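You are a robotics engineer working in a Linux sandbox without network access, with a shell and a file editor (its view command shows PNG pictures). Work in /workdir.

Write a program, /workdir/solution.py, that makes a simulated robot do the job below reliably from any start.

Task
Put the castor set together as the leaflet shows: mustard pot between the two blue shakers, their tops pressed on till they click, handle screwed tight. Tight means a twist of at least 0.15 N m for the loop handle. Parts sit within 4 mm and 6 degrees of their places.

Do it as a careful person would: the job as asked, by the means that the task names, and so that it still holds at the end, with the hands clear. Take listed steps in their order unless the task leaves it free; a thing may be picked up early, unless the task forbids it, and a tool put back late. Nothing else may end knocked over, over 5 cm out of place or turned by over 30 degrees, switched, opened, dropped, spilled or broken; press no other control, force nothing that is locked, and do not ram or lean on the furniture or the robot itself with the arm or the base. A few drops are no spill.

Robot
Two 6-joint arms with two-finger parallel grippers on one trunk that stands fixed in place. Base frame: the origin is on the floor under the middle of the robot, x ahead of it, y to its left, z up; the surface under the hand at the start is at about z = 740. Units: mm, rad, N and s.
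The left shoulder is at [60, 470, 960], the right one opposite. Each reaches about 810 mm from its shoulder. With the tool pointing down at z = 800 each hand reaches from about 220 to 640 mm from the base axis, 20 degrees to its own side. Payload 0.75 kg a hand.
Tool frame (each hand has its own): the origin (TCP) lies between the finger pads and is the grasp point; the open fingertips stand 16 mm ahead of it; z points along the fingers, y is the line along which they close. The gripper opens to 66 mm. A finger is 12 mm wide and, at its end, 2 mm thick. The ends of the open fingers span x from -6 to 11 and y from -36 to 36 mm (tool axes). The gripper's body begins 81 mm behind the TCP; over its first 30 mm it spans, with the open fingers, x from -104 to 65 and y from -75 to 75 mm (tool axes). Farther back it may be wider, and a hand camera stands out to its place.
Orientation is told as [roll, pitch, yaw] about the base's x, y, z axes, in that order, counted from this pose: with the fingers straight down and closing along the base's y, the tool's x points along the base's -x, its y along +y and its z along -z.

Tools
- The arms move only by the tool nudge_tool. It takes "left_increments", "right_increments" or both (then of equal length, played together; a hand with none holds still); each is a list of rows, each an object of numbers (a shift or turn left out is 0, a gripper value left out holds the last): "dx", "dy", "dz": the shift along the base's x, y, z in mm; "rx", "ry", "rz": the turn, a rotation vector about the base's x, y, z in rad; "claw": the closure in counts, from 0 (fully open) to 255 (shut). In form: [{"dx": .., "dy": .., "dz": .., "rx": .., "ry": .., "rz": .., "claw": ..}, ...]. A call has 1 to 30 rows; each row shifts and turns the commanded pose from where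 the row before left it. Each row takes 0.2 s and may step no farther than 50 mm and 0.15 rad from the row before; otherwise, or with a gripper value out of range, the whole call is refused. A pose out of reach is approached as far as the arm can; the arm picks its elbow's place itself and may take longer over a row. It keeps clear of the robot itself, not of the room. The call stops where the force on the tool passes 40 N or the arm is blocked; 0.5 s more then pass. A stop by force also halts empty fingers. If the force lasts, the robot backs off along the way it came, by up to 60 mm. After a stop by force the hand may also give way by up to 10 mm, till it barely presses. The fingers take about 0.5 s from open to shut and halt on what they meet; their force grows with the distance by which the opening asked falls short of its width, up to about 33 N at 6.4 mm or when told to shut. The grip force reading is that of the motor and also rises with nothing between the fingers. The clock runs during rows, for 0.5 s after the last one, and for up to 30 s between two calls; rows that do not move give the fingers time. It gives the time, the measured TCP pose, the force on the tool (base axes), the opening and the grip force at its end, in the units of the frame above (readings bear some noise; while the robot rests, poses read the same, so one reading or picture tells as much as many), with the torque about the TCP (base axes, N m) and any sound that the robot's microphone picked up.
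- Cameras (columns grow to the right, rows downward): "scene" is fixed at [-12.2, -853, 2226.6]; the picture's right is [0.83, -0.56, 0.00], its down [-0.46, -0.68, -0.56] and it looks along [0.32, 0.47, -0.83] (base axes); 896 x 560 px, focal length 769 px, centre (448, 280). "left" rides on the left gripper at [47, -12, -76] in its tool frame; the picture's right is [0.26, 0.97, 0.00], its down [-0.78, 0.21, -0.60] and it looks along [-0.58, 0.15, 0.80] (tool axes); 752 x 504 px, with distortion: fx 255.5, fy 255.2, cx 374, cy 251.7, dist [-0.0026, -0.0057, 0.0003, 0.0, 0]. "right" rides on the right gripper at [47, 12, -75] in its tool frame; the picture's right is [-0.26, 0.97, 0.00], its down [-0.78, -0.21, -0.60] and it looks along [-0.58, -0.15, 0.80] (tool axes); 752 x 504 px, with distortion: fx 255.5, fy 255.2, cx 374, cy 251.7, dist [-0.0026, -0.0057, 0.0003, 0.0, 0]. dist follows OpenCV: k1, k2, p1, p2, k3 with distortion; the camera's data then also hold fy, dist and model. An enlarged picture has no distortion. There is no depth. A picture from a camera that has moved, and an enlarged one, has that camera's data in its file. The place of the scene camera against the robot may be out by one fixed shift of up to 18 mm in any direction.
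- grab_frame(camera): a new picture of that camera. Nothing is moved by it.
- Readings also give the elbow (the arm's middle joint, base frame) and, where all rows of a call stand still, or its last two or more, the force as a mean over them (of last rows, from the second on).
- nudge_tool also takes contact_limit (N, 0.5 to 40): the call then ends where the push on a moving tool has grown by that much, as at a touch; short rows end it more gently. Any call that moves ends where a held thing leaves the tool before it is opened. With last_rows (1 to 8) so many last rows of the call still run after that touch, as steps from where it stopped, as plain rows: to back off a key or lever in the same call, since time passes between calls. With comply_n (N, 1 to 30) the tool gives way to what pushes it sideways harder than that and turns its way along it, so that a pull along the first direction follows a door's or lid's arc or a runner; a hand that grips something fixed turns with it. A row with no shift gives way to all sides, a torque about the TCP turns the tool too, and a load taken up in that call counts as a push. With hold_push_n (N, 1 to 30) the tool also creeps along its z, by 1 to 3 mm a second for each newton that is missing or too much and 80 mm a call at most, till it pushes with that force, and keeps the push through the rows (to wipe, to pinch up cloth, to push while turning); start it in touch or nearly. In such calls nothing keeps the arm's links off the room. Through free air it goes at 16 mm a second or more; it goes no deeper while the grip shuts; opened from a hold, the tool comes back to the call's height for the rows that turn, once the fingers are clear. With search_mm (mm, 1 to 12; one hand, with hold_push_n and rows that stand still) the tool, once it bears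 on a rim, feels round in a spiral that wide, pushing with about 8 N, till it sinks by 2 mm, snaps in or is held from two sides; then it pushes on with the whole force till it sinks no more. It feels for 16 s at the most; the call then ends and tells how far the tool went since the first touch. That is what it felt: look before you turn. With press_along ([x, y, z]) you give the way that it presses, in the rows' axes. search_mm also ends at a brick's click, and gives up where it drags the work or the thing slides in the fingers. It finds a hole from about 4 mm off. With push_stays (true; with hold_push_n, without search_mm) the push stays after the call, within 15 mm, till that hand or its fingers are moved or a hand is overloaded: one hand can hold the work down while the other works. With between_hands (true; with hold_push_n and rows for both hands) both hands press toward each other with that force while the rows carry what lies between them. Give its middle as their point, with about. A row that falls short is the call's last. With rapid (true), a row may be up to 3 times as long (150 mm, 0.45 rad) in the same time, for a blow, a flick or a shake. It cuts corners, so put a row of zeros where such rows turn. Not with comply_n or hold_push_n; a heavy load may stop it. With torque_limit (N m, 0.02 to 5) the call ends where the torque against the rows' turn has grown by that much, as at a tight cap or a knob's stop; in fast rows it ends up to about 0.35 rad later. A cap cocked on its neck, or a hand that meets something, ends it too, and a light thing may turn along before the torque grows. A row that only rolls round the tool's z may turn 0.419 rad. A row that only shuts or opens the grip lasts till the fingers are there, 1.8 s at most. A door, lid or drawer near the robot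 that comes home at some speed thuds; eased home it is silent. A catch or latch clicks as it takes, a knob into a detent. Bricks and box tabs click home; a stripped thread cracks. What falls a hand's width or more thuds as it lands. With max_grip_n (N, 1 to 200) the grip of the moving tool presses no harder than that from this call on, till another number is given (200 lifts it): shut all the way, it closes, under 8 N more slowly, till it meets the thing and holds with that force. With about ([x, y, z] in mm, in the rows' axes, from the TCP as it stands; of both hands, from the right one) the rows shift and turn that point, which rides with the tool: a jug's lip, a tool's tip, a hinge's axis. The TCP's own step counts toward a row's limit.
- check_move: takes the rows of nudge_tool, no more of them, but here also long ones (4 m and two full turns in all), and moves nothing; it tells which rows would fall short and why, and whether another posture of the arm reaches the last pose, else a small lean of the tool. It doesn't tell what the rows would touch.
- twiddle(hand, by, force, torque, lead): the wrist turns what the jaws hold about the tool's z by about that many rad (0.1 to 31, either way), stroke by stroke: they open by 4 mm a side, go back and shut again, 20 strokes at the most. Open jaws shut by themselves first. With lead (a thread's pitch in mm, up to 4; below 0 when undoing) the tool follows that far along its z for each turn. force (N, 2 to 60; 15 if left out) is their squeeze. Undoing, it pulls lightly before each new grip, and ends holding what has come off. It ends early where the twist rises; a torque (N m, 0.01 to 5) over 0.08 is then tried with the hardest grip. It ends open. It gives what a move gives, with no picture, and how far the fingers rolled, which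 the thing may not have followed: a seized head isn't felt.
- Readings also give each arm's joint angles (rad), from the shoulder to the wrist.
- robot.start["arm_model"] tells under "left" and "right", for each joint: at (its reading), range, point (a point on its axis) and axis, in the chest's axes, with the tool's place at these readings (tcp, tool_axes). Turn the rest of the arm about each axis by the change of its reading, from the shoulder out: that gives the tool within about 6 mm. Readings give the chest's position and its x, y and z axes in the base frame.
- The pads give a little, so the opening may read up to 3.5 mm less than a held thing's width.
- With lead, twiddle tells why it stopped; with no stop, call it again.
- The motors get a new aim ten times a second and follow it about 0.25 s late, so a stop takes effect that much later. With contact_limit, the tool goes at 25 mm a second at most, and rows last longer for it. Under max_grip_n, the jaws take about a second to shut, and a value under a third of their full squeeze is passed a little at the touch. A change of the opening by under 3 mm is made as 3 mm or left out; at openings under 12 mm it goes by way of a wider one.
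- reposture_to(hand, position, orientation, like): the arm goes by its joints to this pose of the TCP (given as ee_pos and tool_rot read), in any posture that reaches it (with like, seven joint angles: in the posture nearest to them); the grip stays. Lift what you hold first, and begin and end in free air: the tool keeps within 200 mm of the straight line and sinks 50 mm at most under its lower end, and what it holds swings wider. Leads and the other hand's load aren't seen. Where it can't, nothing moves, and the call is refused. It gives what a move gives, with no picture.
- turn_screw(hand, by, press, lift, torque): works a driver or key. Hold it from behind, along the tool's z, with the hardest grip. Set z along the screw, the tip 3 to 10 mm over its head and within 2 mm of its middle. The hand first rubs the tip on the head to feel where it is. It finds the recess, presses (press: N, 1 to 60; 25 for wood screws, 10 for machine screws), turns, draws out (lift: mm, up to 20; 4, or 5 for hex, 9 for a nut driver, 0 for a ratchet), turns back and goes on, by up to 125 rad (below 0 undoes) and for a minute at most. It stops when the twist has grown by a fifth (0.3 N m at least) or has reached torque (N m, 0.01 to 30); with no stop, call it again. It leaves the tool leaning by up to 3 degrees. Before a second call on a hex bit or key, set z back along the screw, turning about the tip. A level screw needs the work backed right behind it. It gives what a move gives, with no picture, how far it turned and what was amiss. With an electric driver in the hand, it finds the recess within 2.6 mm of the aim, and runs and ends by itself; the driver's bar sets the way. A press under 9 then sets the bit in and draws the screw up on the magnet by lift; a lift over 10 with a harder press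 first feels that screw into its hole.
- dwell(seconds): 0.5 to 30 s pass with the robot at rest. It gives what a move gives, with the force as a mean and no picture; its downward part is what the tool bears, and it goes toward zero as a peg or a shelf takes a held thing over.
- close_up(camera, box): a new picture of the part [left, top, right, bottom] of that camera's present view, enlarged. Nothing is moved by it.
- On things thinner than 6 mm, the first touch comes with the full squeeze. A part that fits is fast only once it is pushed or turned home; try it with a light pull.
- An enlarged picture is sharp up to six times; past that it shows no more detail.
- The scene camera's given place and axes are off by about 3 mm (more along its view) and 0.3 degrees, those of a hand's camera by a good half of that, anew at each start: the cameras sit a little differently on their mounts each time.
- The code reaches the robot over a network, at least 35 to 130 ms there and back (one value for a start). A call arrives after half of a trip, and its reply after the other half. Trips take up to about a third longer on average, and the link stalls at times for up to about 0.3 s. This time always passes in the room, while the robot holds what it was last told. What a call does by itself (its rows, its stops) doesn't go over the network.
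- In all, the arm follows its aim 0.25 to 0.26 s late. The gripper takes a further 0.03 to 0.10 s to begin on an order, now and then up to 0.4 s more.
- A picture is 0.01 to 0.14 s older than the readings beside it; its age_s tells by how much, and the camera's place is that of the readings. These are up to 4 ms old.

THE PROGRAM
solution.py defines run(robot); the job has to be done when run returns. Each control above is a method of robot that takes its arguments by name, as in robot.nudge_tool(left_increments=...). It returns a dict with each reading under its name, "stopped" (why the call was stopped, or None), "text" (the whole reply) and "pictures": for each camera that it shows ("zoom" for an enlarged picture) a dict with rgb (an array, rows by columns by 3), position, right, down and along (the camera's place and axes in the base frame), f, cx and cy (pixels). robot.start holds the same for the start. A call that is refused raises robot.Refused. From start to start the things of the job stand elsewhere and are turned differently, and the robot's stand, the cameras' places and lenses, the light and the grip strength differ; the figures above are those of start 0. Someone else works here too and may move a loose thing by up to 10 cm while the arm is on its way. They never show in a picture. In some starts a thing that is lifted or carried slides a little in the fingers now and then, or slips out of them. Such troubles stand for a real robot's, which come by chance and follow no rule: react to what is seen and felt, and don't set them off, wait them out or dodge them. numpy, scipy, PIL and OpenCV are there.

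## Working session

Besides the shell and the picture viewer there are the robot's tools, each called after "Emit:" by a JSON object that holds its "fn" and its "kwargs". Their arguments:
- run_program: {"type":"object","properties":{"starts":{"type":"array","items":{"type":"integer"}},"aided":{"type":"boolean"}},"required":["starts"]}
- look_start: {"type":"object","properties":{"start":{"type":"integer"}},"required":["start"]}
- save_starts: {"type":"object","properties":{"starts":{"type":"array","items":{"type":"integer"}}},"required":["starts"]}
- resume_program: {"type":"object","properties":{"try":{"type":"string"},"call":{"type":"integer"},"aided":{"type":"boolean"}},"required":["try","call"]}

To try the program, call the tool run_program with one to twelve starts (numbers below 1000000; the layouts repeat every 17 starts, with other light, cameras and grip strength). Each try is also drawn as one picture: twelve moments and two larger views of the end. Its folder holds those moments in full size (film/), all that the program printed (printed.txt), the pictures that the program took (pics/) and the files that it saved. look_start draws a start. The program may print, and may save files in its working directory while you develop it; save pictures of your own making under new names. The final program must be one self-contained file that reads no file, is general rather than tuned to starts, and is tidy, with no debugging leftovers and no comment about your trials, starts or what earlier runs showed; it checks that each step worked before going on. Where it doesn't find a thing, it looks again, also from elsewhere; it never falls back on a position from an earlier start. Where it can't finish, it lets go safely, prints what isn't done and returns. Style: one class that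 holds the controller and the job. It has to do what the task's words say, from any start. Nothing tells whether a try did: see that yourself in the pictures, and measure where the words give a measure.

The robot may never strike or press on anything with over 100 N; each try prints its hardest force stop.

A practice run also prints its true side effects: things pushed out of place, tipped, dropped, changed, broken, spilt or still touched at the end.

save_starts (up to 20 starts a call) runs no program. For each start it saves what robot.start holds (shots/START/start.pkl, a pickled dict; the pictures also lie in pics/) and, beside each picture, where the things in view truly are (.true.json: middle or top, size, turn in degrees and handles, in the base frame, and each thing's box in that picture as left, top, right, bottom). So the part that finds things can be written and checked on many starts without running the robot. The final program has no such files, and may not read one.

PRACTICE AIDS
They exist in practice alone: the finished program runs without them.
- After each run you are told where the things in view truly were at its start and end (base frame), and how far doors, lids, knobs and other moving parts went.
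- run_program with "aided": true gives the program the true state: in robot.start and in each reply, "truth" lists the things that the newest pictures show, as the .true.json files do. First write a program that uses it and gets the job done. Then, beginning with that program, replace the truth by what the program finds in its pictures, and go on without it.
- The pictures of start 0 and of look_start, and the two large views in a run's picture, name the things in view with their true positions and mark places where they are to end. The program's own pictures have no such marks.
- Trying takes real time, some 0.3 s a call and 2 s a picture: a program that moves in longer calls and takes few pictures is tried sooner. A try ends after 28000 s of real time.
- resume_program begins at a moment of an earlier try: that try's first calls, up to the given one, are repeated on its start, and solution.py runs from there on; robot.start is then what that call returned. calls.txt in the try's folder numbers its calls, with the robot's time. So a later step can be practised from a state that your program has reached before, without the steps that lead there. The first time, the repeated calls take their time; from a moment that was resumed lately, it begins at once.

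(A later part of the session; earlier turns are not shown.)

```bash
cd /workdir; cat src/80_job*
```

```text
    # ------------------------------------------------------------ the job

    def seats_for(self, kind):
        """The free seats for a kind of part, as the leaflet has them."""
        host_kind, height, entry, rim = SEATS.get(kind, [None] * 4)
        hosts = [part for part in self.parts
                 if part.kind == host_kind and not part.lost and (part.seat or part is self.stand)]
        taken = [part.seat for part in self.parts if part.seat]
        rings = [None]
        if host_kind == "frame":
            filled = {part.seat.ring: part.kind for part in self.parts if part.seat and part.seat.ring is not None}
            rings = {ring for first in range(5) for ring in range(5)
                     if RING_ORDER[(ring - first) % 5] == kind and ring not in filled
                     and all(RING_ORDER[(other - first) % 5] == filled[other] for other in filled)}
        return [Record(host=host, ring=ring, entry=entry, rim=rim,
                       pose=shift(height * Z) if ring is None else RING_PLACES[ring] @ shift(height * Z))
                for host in hosts for ring in rings
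                if host_kind in ("stand", "frame") or not any(seat.host is host for seat in taken)]

    def note_seat(self, part):
        """Tells the seat in which a part is, if any, and then sets its pose upright at that height."""
        part.seat = None
        for seat in self.seats_for(part.kind):
            place = seat.host.pose @ seat.pose
            offset, lean = place_of(part.pose) - place_of(place), arc(part.pose[:3, 2], place[:3, 2])
            self.log("  seat", offset, np.degrees(length(lean))) if length(offset) < 20 else None
            if length(offset[:2]) < 3.5 and abs(offset[2]) < 3.6 and length(lean) < 0.09 and (part.clicked or part.kind != "top"):
                part.seat, part.pose = seat, shift(-offset[2] * Z) @ turn(lean, middle_of(part)) @ part.pose
        return part.seat

    def stages_for(self, part):
        """Free and level places on the table and the board where a part can wait for another grip."""
        x, y = np.mgrid[250:560:15, -520:521:15].reshape(2, -1)
        spots, stages = np.c_[x, y, 0.0 * x], []
        disc = np.concatenate([np.c_[circle(0, 0, radius, 16), [0] * 16] for radius in (10, 25, 40, 55)])
        disc = disc * max(1, part.solid.radius / 50)
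        heights = ground_height(self.ground, spots[:, None] + disc[:32])
        spots[:, 2] = heights.max(1)
        gaps = clearance(self.loose_things(part), spots[:, None] + disc + 12 * Z).min(1)
        spots = spots[(np.ptp(heights, axis=1) < 1) & (gaps > 12) & (np.abs(y - self.room[0].pose[1, 3]) < 480)]
        spots = spots[np.argsort(np.abs(spots[:, 1]) + 1.5 * np.abs(spots[:, 0] - 300))]
        while len(spots):
            stages.append(new_place(shift(spots[0]), cost=2.5))
            if part.kind in RESTING_TILTS:
                lying = spin(Y, RESTING_TILTS[part.kind]) @ spin(Z, np.pi / 2) @ shift(-part.solid.middle)
                lying = shift(spots[0]) @ spin(Z, AZIMUTHS[::4]) @ lying
                stages += [new_place(pose, cost=4.0) for pose in lay_down(part.solid, lying, self.ground)]
            spots = spots[length(spots - spots[0]) > 100]
        return stages

    def loose_things(self, *left_out):
        return [thing for thing in self.things(*left_out) if thing.solid is not BOARD and thing.solid is not FURNITURE]

    def plans_for(self, part, goals, stages=(), ignored=()):
        """A list of the best move for a part, which is empty if there is none."""
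        supports = [thing for thing in self.room if thing.solid is not LEAFLET]
        plan = plan_move(self.arms.values(), part, goals, list(stages), self.loose_things(part, *ignored), supports)
        return [plan] if plan else []

    def plan(self, kind):
        """The next move for the handiest waiting part of a kind, or for a part that is in its way."""
        goals = [new_place(seat.host.pose @ seat.pose, seat.entry + 25, seat=seat) for seat in self.seats_for(kind)]
        waiting, plans = [part for part in self.parts if part.kind == kind and not part.seat], []
        for staged, part in product((False, True), waiting):
            if not any(plan.cost < 2.5 for plan in plans):
                plans += self.plans_for(part, goals, self.stages_for(part) if staged else [])
        for part in waiting:
            near = sorted((other for other in self.parts[1:] if not other.seat and other is not part),
                          key=lambda other: length(middle_of(other) - middle_of(part)))
            for count, other in enumerate(near[:6], 1):
                if not plans and self.plans_for(part, goals, self.stages_for(part), near[:count]):
                    plans = self.plans_for(other, [stage for stage in self.stages_for(other)
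                                                   if length(place_of(stage.pose) - middle_of(other)) > 120])
        plan = cheapest(plans, f"no hand can bring the {kind} to its seat")
        self.log("PLAN", plan.part.kind, plan.arm.hand, plan.moves, plan.cost, "pitch", round(np.degrees(plan.pitch)), plan.height, place_of(plan.place.pose), round(np.degrees(tilt_of(plan.place.pose))))
        return plan

    def overhang(self, points):
        """How far the stand, with its middle at some points, is from resting safely on the board or the table."""
        inside = ([420, 130] - np.abs(carry(inverse(self.room[0].pose), points)[..., :2])).min(-1)
        return np.maximum(np.minimum(47 - inside, inside + 90), 0)

    def steady_stand(self):
        """Slides the stand away from the board's edge, over which its load would tip it."""
        stand = self.stand
        x, y = np.mgrid[-100:101:4, -100:101:4].reshape(2, -1)
        steps = np.c_[x, y, 0.0 * x]
        steps = steps[np.argsort(length(steps) + 4 * self.overhang(place_of(stand.pose) + steps))]
        rim = carry(stand.pose, np.c_[circle(0, 0, 85, 90), [10] * 90])
        step = next(step for step in steps
                    if clearance(self.loose_things(stand), rim + step * [[[0.5]], [[1]]]).min() > 6 or not step.any())
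        plan = cheapest(self.plans_for(stand, [new_place(shift(step) @ stand.pose)]), "no hand can slide the stand")
        self.log("PLAN stand", step, plan.arm.hand, plan.cost, np.degrees(plan.pitch))
        self.grip(plan)
        plan.arm.held, goal = stand, shift(step) @ tool_pose(plan.arm)
        self.slide(plan.arm, goal, stride=4, touching=True)
        self.slide(plan.arm, shift((place_of(goal) - place_of(tool_pose(plan.arm))) * [1, 1, 0]) @ goal, 4, True)
        self.let_go(plan.arm)
        self.look_after(stand)

    def move(self, plan):
        """Brings a part to a free place or into its seat."""
        self.at_hand = plan.part
        plan.part.failed.append(plan)
        self.take(plan)
        if plan.place.seat:
            self.set_in(plan)
            self.let_go(plan.arm)
            if plan.part.kind == "top":
                self.press_home(plan.arm, plan.part)
            self.check_seat(plan.part, plan.place.seat.host)
        else:
            self.set_down(plan)
        plan.part.failed.pop()
        self.at_hand = None

    def screw(self):
        """Turns the handle half a turn at a time till it is tight."""
        while not self.tight:
            if self.turned > 36:
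                self.turned, self.handle.lost = 0.0, True
                raise RuntimeError("the handle does not get tight")
            plan = plan_stroke(self.arms.values(), self.handle, self.things(self.handle))
            self.log("PLAN stroke", plan.arm.hand, plan.cost, np.degrees(tilt_of(plan.grasp @ TOOL_DOWN)), plan.sweep)
            self.grip(plan)
            self.twist(plan)
            self.let_go(plan.arm)

    def recover(self):
        """Empties the hands after a step that failed, and draws them back."""
        self.call("dwell", seconds=2)
        if self.at_hand:
            self.at_hand.lost, self.at_hand = True, None
        for arm in self.arms.values():
            plan, part = arm.plan, arm.held
            if part and arm.opening < 2.5:
                part.lost = True
            elif part and part is not self.stand and not self.is_entered(plan):
                self.slide(arm, shift(20 * Z) @ tool_pose(arm))
                self.travel(arm, shift(plan.rise * Z) @ plan.start)
                self.slide(arm, shift(Z) @ plan.start, stride=5, touching=True)
            if plan:
                self.let_go(arm)
                plan.part.lost = True
            elif not arm.parked:
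                self.slide(arm, tool_pose(arm) @ shift(-40 * Z))
        for arm in self.arms.values():
            self.park(arm)

    def is_entered(self, plan):
        """Whether the held part is far enough in its seat to stay there."""
        offset = place_of(plan.part.pose) - place_of(plan.place.pose)
        return plan.place.seat and length(offset[:2]) < 10 and offset[2] < plan.place.seat.entry - 3

    def waiting(self):
        return [part.kind for part in self.parts[1:] if part.lost or not part.seat]

    def advance(self):
        """Does the next step of the leaflet."""
        if self.waiting()[:1] == ["frame"] and self.overhang(place_of(self.stand.pose)) > 7 and self.slides < 3:
            self.slides += 1
            self.steady_stand()
        elif self.waiting():
            self.move(self.plan(self.waiting()[0]))
        else:
            self.screw()

    def assemble(self):
        """Works through the leaflet, taking each trouble as it comes."""
        upset = False
        while self.patience > 0:
            try:
                if upset:
                    self.recover()
                    upset = False
                if self.ground is None:
                    self.survey()
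                self.review()
                self.save()
                if self.tight and not self.waiting():
                    break
                self.advance()
            except Exception as trouble:
                print("Trouble:", trouble)
                self.log("TROUBLE", trouble, self.trace(trouble))
                self.patience, upset = self.patience - 1, True
        for _ in range(3):
            with suppress(Exception):
                self.recover()
                break
        undone = [f"the {kind} is not in its seat" for kind in self.waiting()] + ["the handle is not tight"] * (not self.tight)
        print("Not done: " + "; ".join(undone) if undone else "The castor set is put together.")
```

```bash
cd /workdir; cat src/60_motion* src/70_handle*
```

```text
PATIENCE = 15  # how many steps may fail


class CastorSet:
    """The controller of the two arms, and the job. A step that fails raises RuntimeError."""

    def __init__(self, robot):
        self.robot, self.reply = robot, robot.start
        self.arms = {hand: new_arm(hand, robot.start) for hand in ("left", "right")}
        pictures = robot.start["pictures"]
        given = camera_pose(pictures["scene"])
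        self.scene = Record(given=given, pose=given, errors=np.zeros(6))
        self.lenses = {name: dict(f=data["f"], centre=np.array([data["cx"], data["cy"]]) - 0.5,
                                  size=np.array(data["rgb"].shape[1::-1]), clear=None)
                       for name, data in pictures.items()}
        self.parts = [new_part(kind) for kind in LEAFLET_ORDER]
        self.stand, self.handle, self.at_hand = self.parts[0], self.parts[-1], None
        self.room, self.ground, self.slides, self.turned, self.tight = [], None, 0, 0.0, False
        self.patience, self.chance = PATIENCE, np.random.default_rng(0)

    def other(self, arm):
        return next(other for other in self.arms.values() if other is not arm)

    def things(self, *left_out):
        """The room and the parts, where they were last seen, but not those held or left out."""
        left_out += tuple(arm.held for arm in self.arms.values())
        return self.room + [part for part in self.parts if not any(part is out for out in left_out)]

    def lost(self):
        return [part for part in self.parts if part.lost]

    def seated(self):
        return [part for part in self.parts if part.seat]

    # ------------------------------------------------------------ moving

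    def call(self, name, **arguments):
        """Calls a control and takes over its readings."""
        reply = getattr(self.robot, name)(**arguments)
        for hand, arm in self.arms.items():
            if hand + "_ee_pos" in reply:
                arm.q = backward(shift(-arm.shoulder) @ read_pose(reply, hand))
                arm.opening = reply[hand + "_width"]
                self.reply = reply
            if arm.held:
                arm.held.pose = tool_pose(arm) @ arm.grip
        if self.at_hand and re.search("heard:.*(snap|click)", reply.get("text", "")):
            self.at_hand.clicked = True
        return reply

    def command(self, arm, aims, **options):
        """Sends rows that take the joints' aim through some values."""
        steps = []
        for aim in aims + 2 * aims[-1:]:
            step = step_between(forward(arm.aim), forward(aim))
            count = int(max(length(step[:3]) / 49, length(step[3:]) / 0.148)) + 1
            steps += [step / count] * count
            arm.aim = aim
        rows = [dict(zip(("dx", "dy", "dz", "rx", "ry", "rz"), step.tolist())) for step in steps]
        arm.parked = False
        for first in range(0, len(rows), 30):
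            reply = self.call("nudge_tool", **{arm.hand + "_increments": rows[first:first + 30]}, **options)
            if reply["stopped"]:
                arm.slack = np.zeros(6)
                arm.aim = aim_for(arm.q, arm.slack)
                raise RuntimeError(f"the {arm.hand} arm was stopped: {reply['stopped']}")

    def drive(self, arm, path, touching=False):
        """Runs through joint readings, leading each joint by what friction holds it back."""
        aims, here, driven = [arm.aim], arm.q, np.zeros(6, bool)
        for q in path:
            moving = np.abs(q - here) > 0.001
            arm.slack = np.where(moving, np.sign(q - here), arm.slack)
            here, driven = np.where(moving, q, here), driven | moving
            aims.append(np.where(moving, aim_for(here, arm.slack), aims[-1]))
        self.command(arm, aims[1:])
        if not touching:
            arm.aim = np.where(driven, aim_for(arm.q, arm.slack), arm.aim)

    def swing(self, arm, corners, pace=1.3):
        """Goes through free air by straight moves of the joints."""
        path = []
        for start, goal in zip([arm.q] + corners, corners):
            poses = tool_pose(arm, np.linspace(start, goal, 9))
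            way = sum(length(step_between(a, b).reshape(2, 3)) for a, b in zip(poses, poses[1:]))
            path += [start + share * (goal - start) for share in eased(int(max(way / [32, 0.1]) / pace) + 2)]
        self.drive(arm, path)

    def travel(self, arm, pose):
        """Goes to a pose round all that is known, parking the other arm if that is in the way."""
        other, goal = self.other(arm), joints_for(arm, pose)
        if joint_margin(arm, pose) < 0:
            raise RuntimeError(f"a pose is out of the {arm.hand} arm's reach")
        near = clearance(obstacles_of(other), carry(pose, hand_points(arm.opening))).min() < 25
        corners = None if near else find_way(arm, goal, self.things() + obstacles_of(other))
        if corners is None and not (other.parked or other.held):
            self.park(other)
            corners = find_way(arm, goal, self.things() + obstacles_of(other))
        if corners is None:
            raise RuntimeError(f"there is no clear way for the {arm.hand} arm")
        self.swing(arm, corners, 0.9 if arm.held else 1.3)

    def park(self, arm):
        if not arm.parked:
            goal = joints_for(arm, radial_pose(arm, arm.shoulder + [240, 40 * arm.side, 60], 0.2, -0.8 * arm.side))
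            corners = find_way(arm, goal, self.things() + obstacles_of(self.other(arm)))
            self.swing(arm, corners or [arm.q - [0, 0.35, 0, 0, 0, 0], goal])
            arm.parked = True

    def slide(self, arm, pose, stride=10.0, touching=False):
        """Goes to a pose along a straight line."""
        start = tool_pose(arm)
        step = step_between(start, pose)
        count = int(max(length(step[:3]) / stride, length(step[3:]) / 0.06)) + 1
        path = [arm.q]
        for share in eased(count):
            q = joints_for(arm, stepped(start, share * step))
            if np.abs(q - path[-1]).max() > 0.35 or (q - JOINT_LOW < -0.06).any() or (q - JOINT_HIGH > 0.02).any():
                break
            path.append(q)
        self.drive(arm, path, touching)

    def settle(self, arm, pose, point=PAD, tolerance=0.6, tries=7):
        """Brings a point of the tool exactly to its place, using as few joints as will do."""
        def miss(q):
            now = tool_pose(arm, q)
            offset = place_of(pose, point) - place_of(now, point)
            return np.r_[offset * [1, 1, 0.35], rotvec_of(pose @ inverse(now)) * [35, 35, 15]]

        for attempt in range(tries):
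            error = miss(arm.q)
            if length(error) < tolerance:
                break
            slopes = np.column_stack([(error - miss(arm.q + 0.001 * e)) / 0.001 for e in np.eye(6)])
            options = []
            for used in np.array(list(product([0, 1], repeat=6))[1:]):
                change = np.linalg.lstsq(slopes * used, error, rcond=0.01)[0]
                scatter = slopes * used * (0.0007 + 0.1 * DEAD_BAND)
                options.append((((error - slopes @ change) ** 2).sum() + (scatter ** 2).sum(), change))
            change = min(options, key=lambda option: option[0])[1]
            change = np.where(np.abs(change) > 0.0003, change + np.sign(change) * 0.0007, 0)
            slack = np.where(change, np.sign(change), arm.slack)
            self.command(arm, [arm.aim + (1.0 if attempt < 2 else 0.8) * (change + (slack - arm.slack) * DEAD_BAND)])
            arm.slack = slack
        if length(miss(arm.q)) > 2 * tolerance + 0.5:
            self.push(arm, tool_pose(arm), 0, point)
        arm.aim = aim_for(arm.q, arm.slack)
        self.log("settled", attempt, length(miss(arm.q)), place_of(tool_pose(arm), point) - place_of(pose, point))

    def push(self, arm, pose, force, point):
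        """Aims the joints so that a point of the tool, at a pose, presses straight down with a force."""
        down = -jacobian(arm, point)[2]
        arm.slack = np.sign(down) * (np.abs(down) > 40) * (force > 0)
        aim = aim_for(joints_for(arm, pose), arm.slack) + force * down / STIFFNESS
        count = int(np.abs(aim - arm.aim).max() / 0.008) + 1
        if count > 60:
            raise RuntimeError(f"the {arm.hand} arm cannot press here")
        self.command(arm, list(np.linspace(arm.aim, aim, count + 1)[1:]))

    def set_jaws(self, arm, opening, force=200):
        """Opens the fingers to a width, or with none shuts them with a force."""
        claw = int(np.clip(round(255 * (1 - opening / FULL_OPENING)), 0, 255))
        self.call("nudge_tool", **{arm.hand + "_increments": [{"claw": claw}, {"dz": 0.0}]}, max_grip_n=force)

    # ------------------------------------------------------------ handling parts

    def grip(self, plan):
        """Looks at a part once more and shuts the fingers on it."""
        arm, part = plan.arm, plan.part
        back = 26 - carry(inverse(plan.grasp), part.solid.hull)[:, 2].min()
        self.set_jaws(arm, plan.gap)
        self.travel(arm, part.pose @ plan.grasp @ shift(-back * Z))
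        views, seen = self.glance(hull_of(part), [part]), copy(part)
        if part.seat:
            refit(seen, views, self.things(part), [1.2, 1.2, 1, 0, 0, 0.08])
        else:
            measure(seen, views, self.things(part), self.ground, 1.0)
        self.log("before grasp", part.kind, seen.score, int(seen.evidence), step_between(part.pose, seen.pose)[:3], np.degrees(step_between(part.pose, seen.pose)[3:]), [view.n for view in views])
        if seen.score < LEAST_SCORE or length(middle_of(seen) - middle_of(part)) > 7:
            part.lost = True
            raise RuntimeError(f"the {part.kind} is no longer where it was")
        part.pose = seen.pose
        pose = part.pose @ plan.grasp
        gap = clearance(self.room, carry(pose, hand_points(plan.width + 6)[:2 * len(FINGER_POINTS)])).min()
        pose = pose @ shift(-max(2.5 - gap, 0) * Z)
        self.settle(arm, pose @ shift(-(back - 5) * Z), tolerance=1.5, tries=3)
        self.slide(arm, pose @ shift(-4 * Z))
        self.settle(arm, pose, tolerance=0.8)
        self.set_jaws(arm, 0)
        arm.plan, plan.start = plan, tool_pose(arm)
        grip = inverse(plan.start) @ part.pose
        arm.grip = shift(-place_of(grip, place_of(plan.grasp, PAD))[1] * Y) @ grip
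        if not max(plan.width - 7, 2.5) < arm.opening < plan.width + 5:
            raise RuntimeError(f"the fingers did not get the {part.kind}")

    def take(self, plan):
        self.grip(plan)
        plan.arm.held = plan.part
        self.slide(plan.arm, shift(plan.rise * Z) @ tool_pose(plan.arm))

    def line_up(self, host, guest, views, spread):
        """Measures the part on which another is to sit, and lines each picture up on it."""
        others, seen = self.things(host, guest) + [guest], copy(host)
        refit(seen, views, others, spread * np.array([1, 1, 0.3, 0, 0, host.solid.turns[2]]))
        self.log("host", host.kind, seen.score, int(seen.evidence), step_between(host.pose, seen.pose)[:3])
        if seen.evidence < 40:
            return
        if seen.score < LEAST_SCORE:
            host.lost = True
            raise RuntimeError(f"the {host.kind} is no longer where it was")
        host.pose = seen.pose
        for view in views:
            axes = shift(middle_of(host) - place_of(view.pose)) @ view.pose
            seen = fit(copy(host), [view], others, [0.7, 0.7, 0, 0, 0, 0], (0.8, 0.5, 0.4), axes)
            self.log("  view", view.camera, view.n, seen.score, int(seen.evidence), step_between(host.pose, seen.pose)[:3])
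            if seen.score > SURE_SCORE and seen.evidence > 40:
                view.pose = host.pose @ inverse(seen.pose) @ view.pose

    def measure_held(self, arm, views, spread):
        """Measures how the held part sits between the fingers."""
        part, tool = arm.held, tool_pose(arm)
        refit(part, views, self.things(), spread * np.array([1, 0.5, 1.2, 0.015, 0.03, 0.01]), tool @ shift(PAD))
        self.log("held", part.kind, part.score, int(part.evidence), step_between(arm.grip, inverse(tool) @ part.pose)[:3],
                 np.degrees(step_between(arm.grip, inverse(tool) @ part.pose)[3:]), [view.n for view in views])
        if part.score < LEAST_SCORE:
            raise RuntimeError(f"the {part.kind} is not in the fingers as it should be")
        arm.grip = inverse(tool) @ part.pose

    def tool_for(self, plan, place, height):
        """The tool's pose, near the planned one, at which the held part is at a height over a place."""
        pose = plan.put @ plan.arm.grip
        pose = turn(arc(pose[:3, 2], place[:3, 2])) @ pose
        pose = shift(place_of(place) + height * Z - place_of(pose)) @ pose @ inverse(plan.arm.grip)
        if joint_margin(plan.arm, pose) < -0.04:
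            raise RuntimeError(f"the {plan.part.kind} sits too far askew in the fingers")
        return pose

    def lower(self, plan, place, height, force=3.0):
        """Lowers the held part to a height over a place or till it bears; tells how high it then is."""
        arm = plan.arm
        self.slide(arm, self.tool_for(plan, place, height), stride=5, touching=True)
        for _ in range(4):
            now = arm.held.pose[2, 3] - place[2, 3]
            if now < height + 1.5:
                break
            self.push(arm, self.tool_for(plan, place, now), min(force, now - height), place_of(arm.grip))
            if arm.held.pose[2, 3] - place[2, 3] > now - 0.4:
                break
        self.log("lowered", height, step_between(place, arm.held.pose)[:3])
        return arm.held.pose[2, 3] - place[2, 3]

    def let_go(self, arm):
        """Takes the push off, opens the fingers and draws them back till they are clear."""
        plan = arm.plan
        self.push(arm, tool_pose(arm), 0, PAD)
        arm.held = arm.plan = None
        self.set_jaws(arm, max(plan.gap - 4, arm.opening + 8))
        clear = tool_pose(arm) @ shift((carry(arm.grip, plan.part.solid.hull)[:, 2].min() - 26) * Z)
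        for _ in range(3):
            if length(place_of(clear) - place_of(tool_pose(arm))) > 7:
                self.slide(arm, clear, stride=6)

    def set_down(self, plan):
        """Puts the held part on a free place."""
        arm, part = plan.arm, plan.part
        self.travel(arm, self.tool_for(plan, plan.place.pose, 25))
        self.measure_held(arm, self.glance(hull_of(part)), 1.5)
        self.slide(arm, self.tool_for(plan, plan.place.pose, 8))
        self.settle(arm, self.tool_for(plan, plan.place.pose, 4), place_of(arm.grip), 1.0, 4)
        self.lower(plan, plan.place.pose, -3, 2.0)
        self.let_go(arm)
        self.look_after(part)

    def look_after(self, part):
        """Measures a part that has just been left on the ground."""
        part.lost = measure(part, self.glance(hull_of(part), [part]), self.things(part), self.ground).score < SURE_SCORE
        self.log("set down", part.score, middle_of(part), np.degrees(tilt_of(part.pose)), self.true(part))

    def set_in(self, plan):
        """Lines the held part up over its seat and lowers it into that, again if it lands on the rim."""
        arm, part, seat = plan.arm, plan.part, plan.place.seat
        host = seat.host

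        def look(sides, spread):
            rim = carry(host.pose @ seat.pose, np.c_[circle(0, 0, seat.rim), [seat.entry] * 12])
            spots = np.r_[hull_of(part)[::3], rim, rim]
            views = self.look_around(spots, sides, self.glance(spots, [host]), [host], 0.3, tiled=False)
            self.line_up(host, part, views, spread)
            self.measure_held(arm, views, spread)

        self.travel(arm, self.tool_for(plan, host.pose @ seat.pose, plan.place.rise))
        look(0, 1.5)
        for attempt in range(4):
            self.slide(arm, self.tool_for(plan, host.pose @ seat.pose, seat.entry + 8))
            look(1.6 + attempt, 0.8)
            place = host.pose @ seat.pose
            self.settle(arm, self.tool_for(plan, place, seat.entry + 3), place_of(arm.grip), 0.5)
            if self.lower(plan, place, seat.entry - 6) < seat.entry - 3:
                return self.lower(plan, place, -2)
            self.log("RIM", part.kind)
        raise RuntimeError(f"the {part.kind} does not go into its seat")

    def press_home(self, arm, top):
        """Presses on a top's crown with the shut fingertips, harder and harder till it clicks."""
        self.set_jaws(arm, 0)
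        tool = tool_pose(arm)
        tip = FINGER_POINTS[carry(tool, FINGER_POINTS)[:, 2].argmin()] * [1, 0, 1]
        pose = shift(place_of(top.pose, top.solid.high[2] * Z) - place_of(tool, tip)) @ tool
        self.slide(arm, shift(10 * Z) @ pose, stride=6)
        self.settle(arm, shift(5 * Z) @ pose, tip, 0.8)
        self.slide(arm, pose, stride=3, touching=True)
        for force in (4, 10, 15, 19, 23, 27, 31):
            height = tool_pose(arm)[2, 3] - pose[2, 3]
            if (force < 19 or not top.clicked) and height > -9:
                self.push(arm, shift(height * Z) @ pose, force, tip)
                self.log("press", force, place_of(tool_pose(arm), tip) - place_of(pose, tip), self.reply[arm.hand + "_contact_force"], top.clicked)
        self.push(arm, tool_pose(arm), 0, tip)
        self.slide(arm, shift(15 * Z) @ pose @ shift(-15 * Z))
        self.set_jaws(arm, 40)
        if not top.clicked:
            raise RuntimeError("the top does not click")

    def check_seat(self, part, host):
        """Looks whether a part that has just been let go sits in its seat."""
        for sides in (0, 2.5):
            views = self.look_around(hull_of(part), sides, self.glance(hull_of(part), [part]), [part], 0.3, tiled=False)
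            self.line_up(host, part, views, 0.8)
            seen = refit(copy(part), views, self.things(part), 0.8 * np.r_[1, 1, 1, part.solid.turns])
            self.log("check", part.kind, seen.score, step_between(part.pose, seen.pose)[:3], np.degrees(tilt_of(seen.pose)), [view.n for view in views])
            if seen.score > LEAST_SCORE:
                part.pose = seen.pose
                if self.note_seat(part):
                    return
        part.lost = True
        raise RuntimeError(f"the {part.kind} does not sit in its seat")

    def twist(self, plan):
        """Rolls the wrist till the stroke ends, or the torque stays high or pries the fingers apart."""
        arm, left = plan.arm, plan.sweep
        openings, torques = [arm.opening], [0.0]
        while left > 0.01 and not self.tight:
            roll = np.eye(6)[5] * min(0.1 if torques[-1] > 0.3 else 0.2, left)
            self.command(arm, [arm.aim + roll / 2, arm.aim + roll])
            self.turned, left = self.turned + roll[5], left - roll[5]
            openings.append(arm.opening)
            torques.append(-np.dot(self.reply[arm.hand + "_ft_torque"], tool_pose(arm)[:3, 2]))
            self.tight = min(torques[-2:]) > (0.3 if arm.opening > min(openings) + 3 else 0.45)
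        self.log("twist", self.turned, *[f"{t:.2f}/{w}" for t, w in zip(torques, openings)])
        across = heading(tool_pose(arm)[:3, 1])
        plan.part.pose = shift(place_of(plan.part.pose)) @ spin(Z, across + np.pi / 2)
```

```bash
cd /workdir; cat src/65_look*; cat src/90_run.py src/dev_base.py exp.py
```

```text
    # ------------------------------------------------------------ taking pictures

    def picture(self, camera, box=None):
        """A picture of a camera, or of a part of its view, with the camera's true pose."""
        box = [0, 0, *self.lenses[camera]["size"]] if box is None else box
        data = self.call("close_up", camera=camera, box=[int(v) for v in box])["pictures"]["zoom"]
        view = Record(camera=camera, rgb=np.ascontiguousarray(data["rgb"]), f=data["f"], features=None,
                      centre=np.array([data["cx"], data["cy"]]) - 0.5, pose=self.scene.pose, clear=None)
        if camera in self.arms:
            arm = self.arms[camera]
            view.q = backward(shift(-arm.shoulder) @ camera_pose(data) @ inverse(arm.given_mount))
            view.pose = tool_pose(arm, view.q) @ arm.mount
        view.size, view.blockers = np.array(view.rgb.shape[1::-1]), self.lens(camera).blockers
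        view.clear = clear_pixels(view)
        return prepare_edges(view)

    def lens(self, camera):
        """A camera's whole view as it is now, with the pieces of the robot that can be in its way."""
        own = self.arms.get(camera)
        pose = tool_pose(own) @ own.mount if own else self.scene.pose
        blockers = planes_of([piece for arm in self.arms.values() if arm is not own for piece in arm_pieces(arm)], 2, pose)
        if own:
            blockers += planes_of(finger_pieces(own.opening), 0.8, own.mount)
        return Record(pose=pose, blockers=blockers, **self.lenses[camera])

    def tiles(self, camera, spots, grain):
        """Enlarged pictures, of about grain mm a pixel, of those spots that a camera sees now."""
        lens, views = self.lens(camera), []
        pixels, depth = project(lens, spots[in_sight(lens, spots)])
        while len(pixels):
            windows = np.clip(np.outer(lens.f * grain / depth, lens.size), lens.size / 6, lens.size)
            inside = (np.abs(pixels - pixels[:, None]) < 0.43 * windows[:, None]).all(-1)
            best = np.argmax(inside @ (1 / inside.sum(0)))
            if views and inside[best].sum() < 5:
                break
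            middle = (pixels[inside[best]].min(0) + pixels[inside[best]].max(0)) / 2
            corner = np.clip(middle - windows[best] / 2, 0, lens.size - windows[best])
            views.append(self.picture(camera, [*corner, *(corner + windows[best])]))
            pixels, depth = pixels[~inside[best]], depth[~inside[best]]
        return views

    def open_to(self, eye, spots, ignored):
        """Which spots no known thing hides from an eye."""
        steps = np.minimum(np.r_[4:160:6, 160:560:16], length(eye - spots)[:, None])
        sight = spots[:, None] + unit(eye - spots)[:, None] * steps[..., None]
        return clearance(self.things(*ignored, *self.lost()), sight, 0).min(1) > -0.5

    def glance(self, spots, ignored=(), cameras=("left", "right", "scene")):
        """One picture of some spots from each camera that sees a good part of them as it stands."""
        views = []
        for camera in cameras:
            lens = self.lens(camera)
            seen = in_sight(lens, spots) & self.open_to(place_of(lens.pose), spots, ignored)
            pixels, depth = project(lens, spots[seen])
            if seen.mean() > 0.25 and depth.mean() / lens.f / 6 < 0.6:
                share = np.clip(max((np.ptp(pixels, axis=0) + 16 * lens.f / depth.min()) / lens.size),
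                                max(0.17 * lens.f / depth.mean(), 1 / 6), 1)
                corner = np.clip((pixels.min(0) + pixels.max(0) - share * lens.size) / 2, 0, (1 - share) * lens.size)
                views.append(self.picture(camera, [*corner, *(corner + share * lens.size)]))
        return views

    def viewpoints(self, arm, spots, grain, ignored, count):
        """Free poses of a hand, each with the directions from which its camera sees some spots."""
        other, chance = self.other(arm), self.chance
        targets = spots[chance.integers(len(spots), size=2000)] + chance.normal(size=(2000, 3)) * [30, 30, 0]
        aims = turn(chance.normal(size=(2000, 3)) * [0.45, 0.45, 0]) @ spin(Z, chance.uniform(-3, 3, 2000)) @ TOOL_DOWN
        backs = chance.uniform([-180, -60, -900 * grain], [-30, 60, -330 * grain], (2000, 3))
        poses = shift(targets) @ aims @ shift(backs * [-1, 1, 1])
        floor = 45 + np.clip(hull_of(self.handle)[:, 2].max(), 885, 940) if self.lost() else 870
        poses = poses[(joint_margin(arm, poses) > 0.1) & (poses[:, 2, 3] > floor)][:2 * count]
        obstacles = self.things() + (obstacles_of(other) if other.held else [])
        poses = poses[clearance(obstacles, carry(poses, hand_points(arm.opening)[::3]), 36).min(1) > 35][:count]
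        fingers = planes_of(finger_pieces(arm.opening), 2, arm.mount)
        beyond, options = planes_of(arm_pieces(other) if other.held else [], 2, np.eye(4)), []
        for pose in poses:
            lens = Record(pose=pose @ arm.mount, **self.lenses[arm.hand])
            lens.blockers, eye = fingers + [planes @ lens.pose for planes in beyond], place_of(lens.pose)
            seen = in_sight(lens, spots) & (length(spots - eye) < 1250 * grain)
            seen[seen] = self.open_to(eye, spots[seen], ignored)
            options.append((arm, pose, unit(eye - spots) * seen[:, None]))
        return options

    def look_around(self, spots, wanted, views, ignored=(), grain=0.45, tiled=True):
        """Adds pictures of the free hands to some views till spots have been seen from several sides."""
        views, options = list(views), None
        while True:
            covered = {}
            for view in views:
                eye = tuple(place_of(view.pose).round())
                covered[eye] = covered.get(eye, False) | in_sight(view, spots)
            sights = [unit(eye - spots) * (seen & self.open_to(eye, spots, ignored))[:, None]
                      for eye, seen in covered.items()]
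            need = np.clip(wanted - sum(dot(sight, sight) for sight in sights) + np.zeros(len(spots)), 0, 2)
            if need.mean() < 0.05:
                return views
            if options is None:
                options = [option for arm in self.arms.values() if not arm.held
                           for option in self.viewpoints(arm, spots, grain, ignored, 150 if tiled else 80)]
            gains = [0.0]
            for arm, pose, sight in options:
                nearest = np.max([dot(sight, other) for other in sights] + [0 * need], 0)
                novelty = np.clip(np.arccos(nearest.clip(0, 1)) / (0.4 if tiled else 0.9), 0, 1)
                effort = np.abs(joints_for(arm, pose) - arm.q).max() + 2 * arm.parked
                gains.append(np.mean(need * length(sight) * novelty) / (1 + 0.1 * effort))
            if max(gains) < (0.05 if tiled else 0.2):
                return views
            arm, pose, sight = options.pop(np.argmax(gains) - 1)
            if find_way(arm, joints_for(arm, pose), self.things() + (obstacles_of(self.other(arm)) if self.other(arm).held else [])):
                self.travel(arm, pose)
                views += (self.tiles(arm.hand, spots[need * length(sight) > 0.01], grain) if tiled
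                          else self.glance(spots, ignored, [arm.hand]))

    # ------------------------------------------------------------ finding things

    def calibration_views(self):
        """Shows each hand camera the room from nine postures."""
        for hand, arm in self.arms.items():
            self.park(arm)
            tool = read_pose(self.call("dwell", seconds=2), hand)
            arm.given_mount = inverse(tool) @ camera_pose(self.call("grab_frame", camera=hand)["pictures"][hand])
            set_errors(arm, arm.errors)
        views = [self.picture("scene")]
        for arm in self.arms.values():
            for inward, radius, height, tilt, roll, lean in CALIBRATION_POSTURES:
                bearing = -arm.side * inward
                position = arm.shoulder + [radius * np.cos(bearing), radius * np.sin(bearing), height]
                self.swing(arm, [joints_for(arm, radial_pose(arm, position, tilt, arm.side * roll, arm.side * lean))])
                views.append(self.picture(arm.hand))
            self.park(arm)
        return views

    def find_room(self, views):
        """Finds the board and the leaflet."""
        for view in views:
            prepare_search(view, view.clear)
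        self.room = [find_flat(BOARD, views, (430, -250, -1.85), (640, 250, -1.3), BOARD_TOP),
                     find_flat(LEAFLET, views, (600, -350, -0.4), (850, 350, 0.4), BOARD_TOP - 1),
                     Record(solid=FURNITURE, pose=np.eye(4))]

    def level(self, views):
        """Turns and lifts the calibration so that the board lies level at its height."""
        board, leaflet = (fit(thing, views, [], [3, 3, 3, 0.01, 0.004, 0.004], (2, 1.2, 0.8, 0.5))
                          for thing in self.room[:2])
        level = shift([*place_of(board.pose)[:2], BOARD_TOP]) @ spin(Z, heading(board.pose[:3, 0])) @ inverse(board.pose)
        for item in [board, leaflet, self.scene] + views:
            item.pose = level @ item.pose
        for arm in self.arms.values():
            arm.base = level @ arm.base
        self.ground = ground_of(self.room)

    def spots_near_board(self, spacing, margin):
        x, y = np.mgrid[-420 - margin:421 + margin:spacing, -130 - margin:131 + margin:spacing]
        return carry(self.room[0].pose, np.dstack([x, y, 0.0 * x]).reshape(-1, 3))

    def survey(self):
        """Calibrates the robot and finds the room and the parts."""
        wide = self.calibration_views()
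        for tolerance in (0.2, 0.012):
            calibrate(self.arms, self.scene, wide, tolerance)
        self.find_room(wide)
        for view in wide:
            del view.rgb, view.ridges, view.gaps, view.clear
        spots = self.spots_near_board(40, 100)
        views = self.look_around(spots, 3.5, self.tiles("scene", spots, 0.5))
        calibrate(self.arms, self.scene, wide + views, 0.008)
        self.level(views)
        self.locate(views, self.spots_near_board(5, 145))

    def locate(self, views, spots):
        """Finds lost parts: where they were, in a seat, or around some spots."""
        if any(part.lost for part in [self.stand] + self.seated()):
            self.follow_stand(views, spots)
        for part in self.lost():
            places = [seat.host.pose @ seat.pose for seat in self.seats_for(part.kind) if not part.seat]
            places += [part.pose] if part is self.handle else []
            angles = np.arange(0, np.pi, 0.45) if part.solid.turns[2] else [0]
            others = self.things(part, *[other for other in self.lost() if not other.seat])
            options = [measure(Record(solid=part.solid, pose=pose), views, others, self.ground)
                       for pose in [part.pose] + [place @ spin(Z, angle) for place in places for angle in angles]]
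            best = max(options, key=lambda option: option.score * (1.1 if option is options[0] else 1))
            self.log("where it was", part.kind, *[option.score for option in options]) if options[0].score or part.pose[2, 3] else None
            if best.score > (LEAST_SCORE if part.seat or part is self.stand else SURE_SCORE):
                part.pose = best.pose
                part.lost = not (self.note_seat(part) or part is self.stand or fits_in(part, self.things(*self.lost())))
        loose = [part for part in self.lost() if part is not self.stand]
        for found in find_parts([part.kind for part in loose], views, self.things(*loose), spots):
            part = min((part for part in self.lost() if part.kind == found.kind), key=lambda part: bool(part.seat))
            part.pose, part.seat, part.lost = found.pose, None, False
            self.log("found", part.kind, found.score, middle_of(part), np.degrees(tilt_of(part.pose)), self.true(part))

    def follow_stand(self, views, spots):
        """Shifts and turns the stand and its load, as one, till they match the pictures."""
        stand, load = self.stand, [self.stand] + self.seated()
        places = [stand.pose] + [found.pose for found in find_parts(["stand"], views, self.things(*load, *self.lost()), spots)]
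        for view in views:
            prepare_search(view, view.clear)
        poses = np.concatenate([place @ spin(Z, np.radians(np.arange(0, 360, 3))) for place in places])
        for spread in (2.0, 1.0, 0.5, 0.0):
            rates = np.mean([rate(part.solid, poses @ inverse(stand.pose) @ part.pose, views, 3.0) for part in load], 0)
            x, y, angle = spread * self.chance.normal(size=(3, 100)) * (np.arange(100) > 0)
            poses = poses[rates.argmax()] @ shift(np.c_[x, y, 0 * x]) @ spin(Z, angle / 60)
        move = poses[0] @ inverse(stand.pose)
        self.log("follow", len(places), rates.max(), step_between(stand.pose, poses[0])[:3], np.degrees(rotvec_of(move)[2]), self.true(stand))
        if rates.max() > LEAST_RATE:
            for part in load:
                part.pose = move @ part.pose

    def look_for_lost(self):
        """Searches round the places where parts were lost, and then farther and farther out."""
        x, y = np.mgrid[195:900:5, -760:761:5].reshape(2, -1)
        fine = np.c_[x, y, 0.0 * x + BOARD_TOP]
        for reach in (135, 270, 2000):
            near = np.any([length((fine - middle_of(part))[:, :2]) < reach for part in self.lost()], 0)
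            near = near & (np.abs(y - self.room[0].pose[1, 3]) < 600)
            if near.any():
                spots = fine[near & (x % 40 == 0) & (y % 40 == 0)] + 8 * Z
                spots = np.concatenate([spots] + [hull_of(part)[::8] for part in self.lost() if part.seat])
                self.locate(self.look_around(spots, 3.5, self.tiles("scene", spots, 0.5)), fine[near])
        if self.lost():
            self.patience -= PATIENCE // 3
            raise RuntimeError(f"the {self.lost()[0].kind} is nowhere to be seen")

    def review(self):
        """Checks the parts that the cameras see as they stand, and finds those that have moved."""
        unchecked = [part for part in self.parts if not part.lost]
        for camera in ("scene", "right", "left"):
            lens = self.lens(camera)
            eye = place_of(lens.pose)
            shown = [part for part in unchecked if length(middle_of(part) - eye) < 3 * lens.f
                     and np.mean(in_sight(lens, hull_of(part)) & self.open_to(eye, hull_of(part), [part])) > 0.55]
            views = self.tiles(camera, np.concatenate([hull_of(part)[::4] for part in shown]), 0.6) if shown else []
            for part in shown:
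                seen = refit(copy(part), showing(views, part), self.things(part), 0.7 * np.r_[1, 1, 0.5, part.solid.turns / 2])
                if seen.evidence > 3 * part.solid.radius:
                    part.lost = seen.score < FAINT_SCORE or length(middle_of(seen) - middle_of(part)) > 5
                    unchecked = [other for other in unchecked if other is not part]
                    if part.lost: self.log("doubt", part.kind, camera, seen.score, int(seen.evidence), middle_of(seen) - middle_of(part), [view.n for view in views])
        self.log("unchecked", *[part.kind for part in unchecked])
        self.look_for_lost()

def run(robot):
    CastorSet(robot).assemble()

import pickle, os, sys, time
np.set_printoptions(precision=1, suppress=True, linewidth=200)
SHORT={'castor stand':'stand','ring frame':'frame','red cruet':'cruet','glass stopper':'stopper','blue shaker':'shaker','yellow mustard pot':'pot','mustard lid':'lid','shaker top':'top','loop handle':'handle'}
class Dev(CastorSet):
    ncall = 0; truth = ()
    def call(self, name, **a):
        self.ncall += 1; r = CastorSet.call(self, name, **a)
        if 'truth' in r: self.truth = r['truth']
        with open('calls.log', 'a') as f:
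            h = 'left' if 'left_increments' in a or a.get('hand') == 'left' else 'right'
            o = {k: (len(v) if k.endswith('increments') else v) for k, v in a.items()}
            extra = [l for l in r.get('text', '').split('\n') if l and not l.startswith(('left_', 'right_', 'chest', 'time')) and 'joints allow' not in l and 'times; it' not in l]
            if name == 'dwell' and hasattr(self, 'last'): h = self.last
            self.last = h if name != 'close_up' else getattr(self, 'last', h)
            if name == 'close_up': print(self.ncall, 'pic', a['camera'], file=f)
            else: print(self.ncall, name[:5], *(f'{k.split("_inc")[0]}={v}' for k, v in o.items()), *([r['time'], place_of(tool_pose(self.arms[h])), 'F', r[h+'_contact_force'], 'T', r[h+'_ft_torque'], 'w', r[h+'_width'], r[h+'_finger_force']] if h+'_ee_pos' in r else []), r.get('stopped') or '', *extra, file=f)
        return r
    def picture(self, camera, box=None):
        v = CastorSet.picture(self, camera, box); v.n = self.ncall
        os.makedirs('views', exist_ok=True)
        w = Record(**{k: x for k, x in vars(v).items() if k not in ('clear', 'ridges', 'gaps', 'open', 'features', 'dots', 'rgb')})
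        w.jpg = cv2.imencode('.jpg', v.rgb[..., ::-1], [1, 97])[1]; w.parts = [(p.kind, p.pose) for p in self.parts]; w.truth = self.truth
        pickle.dump(w, open(f'views/{v.n:04d}.pkl', 'wb'))
        return v
    def save(self, name='', path=None):
        d = {k: v for k, v in vars(self).items() if k not in ('robot', 'reply')}
        class P(pickle.Pickler):
            def persistent_id(_, o): return next((k for k, v in ALL.items() if v is o), None)
        P(open(path or f'state_{self.ncall}.pkl', 'wb')).dump(d)
        if not path: self.log('CHECKPOINT', name, self.ncall, 'cpu', round(time.process_time()), 'MB', __import__('resource').getrusage(0).ru_maxrss // 1024, time.strftime('%H:%M'))
    @classmethod
    def load(cls, robot, path):
        class U(pickle.Unpickler):
            def persistent_load(_, k): return ALL[k]
        s = cls.__new__(cls); vars(s).update(U(open(path, 'rb')).load()); s.robot = robot; s.reply = getattr(robot, 'start', None)
        if robot: s.ncall0 = s.ncall
        return s
    def trace(self, e):
        import traceback
        if self.ncall > 1250 or self.patience < PATIENCE - 4: self.patience = 0
        return '' if type(e) is RuntimeError else traceback.format_exc()
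    def true(self, thing):
        T = [t for t in self.truth if SHORT.get(t['name']) == thing.kind]
        if not T: return None
        t = min(T, key=lambda t: length(t['centre'] - middle_of(thing))); return np.r_[t['centre'], t['tilt']]
    def log(self, *a): print('   #', *(round(x, 2) if isinstance(x, float) else x for x in a), file=open('calls.log', 'a'))
ALL = dict(SOLIDS, BOARD=BOARD, LEAFLET=LEAFLET, FURNITURE=FURNITURE)
def layout(): return int(os.getcwd().split('start')[-1].split('_')[0]) % 17
def resumed(robot):
    """the state named in /workdir/resume.txt: lines 'layout run call'"""
    for line in open('/workdir/resume.txt'):
        s, run, call = line.split()
        if int(s) == layout(): found = run, call
    return Dev.load(robot, f'/workdir/runs/{found[0]}/state_{found[1]}.pkl')
def run(robot):
    Dev(robot).assemble()
```

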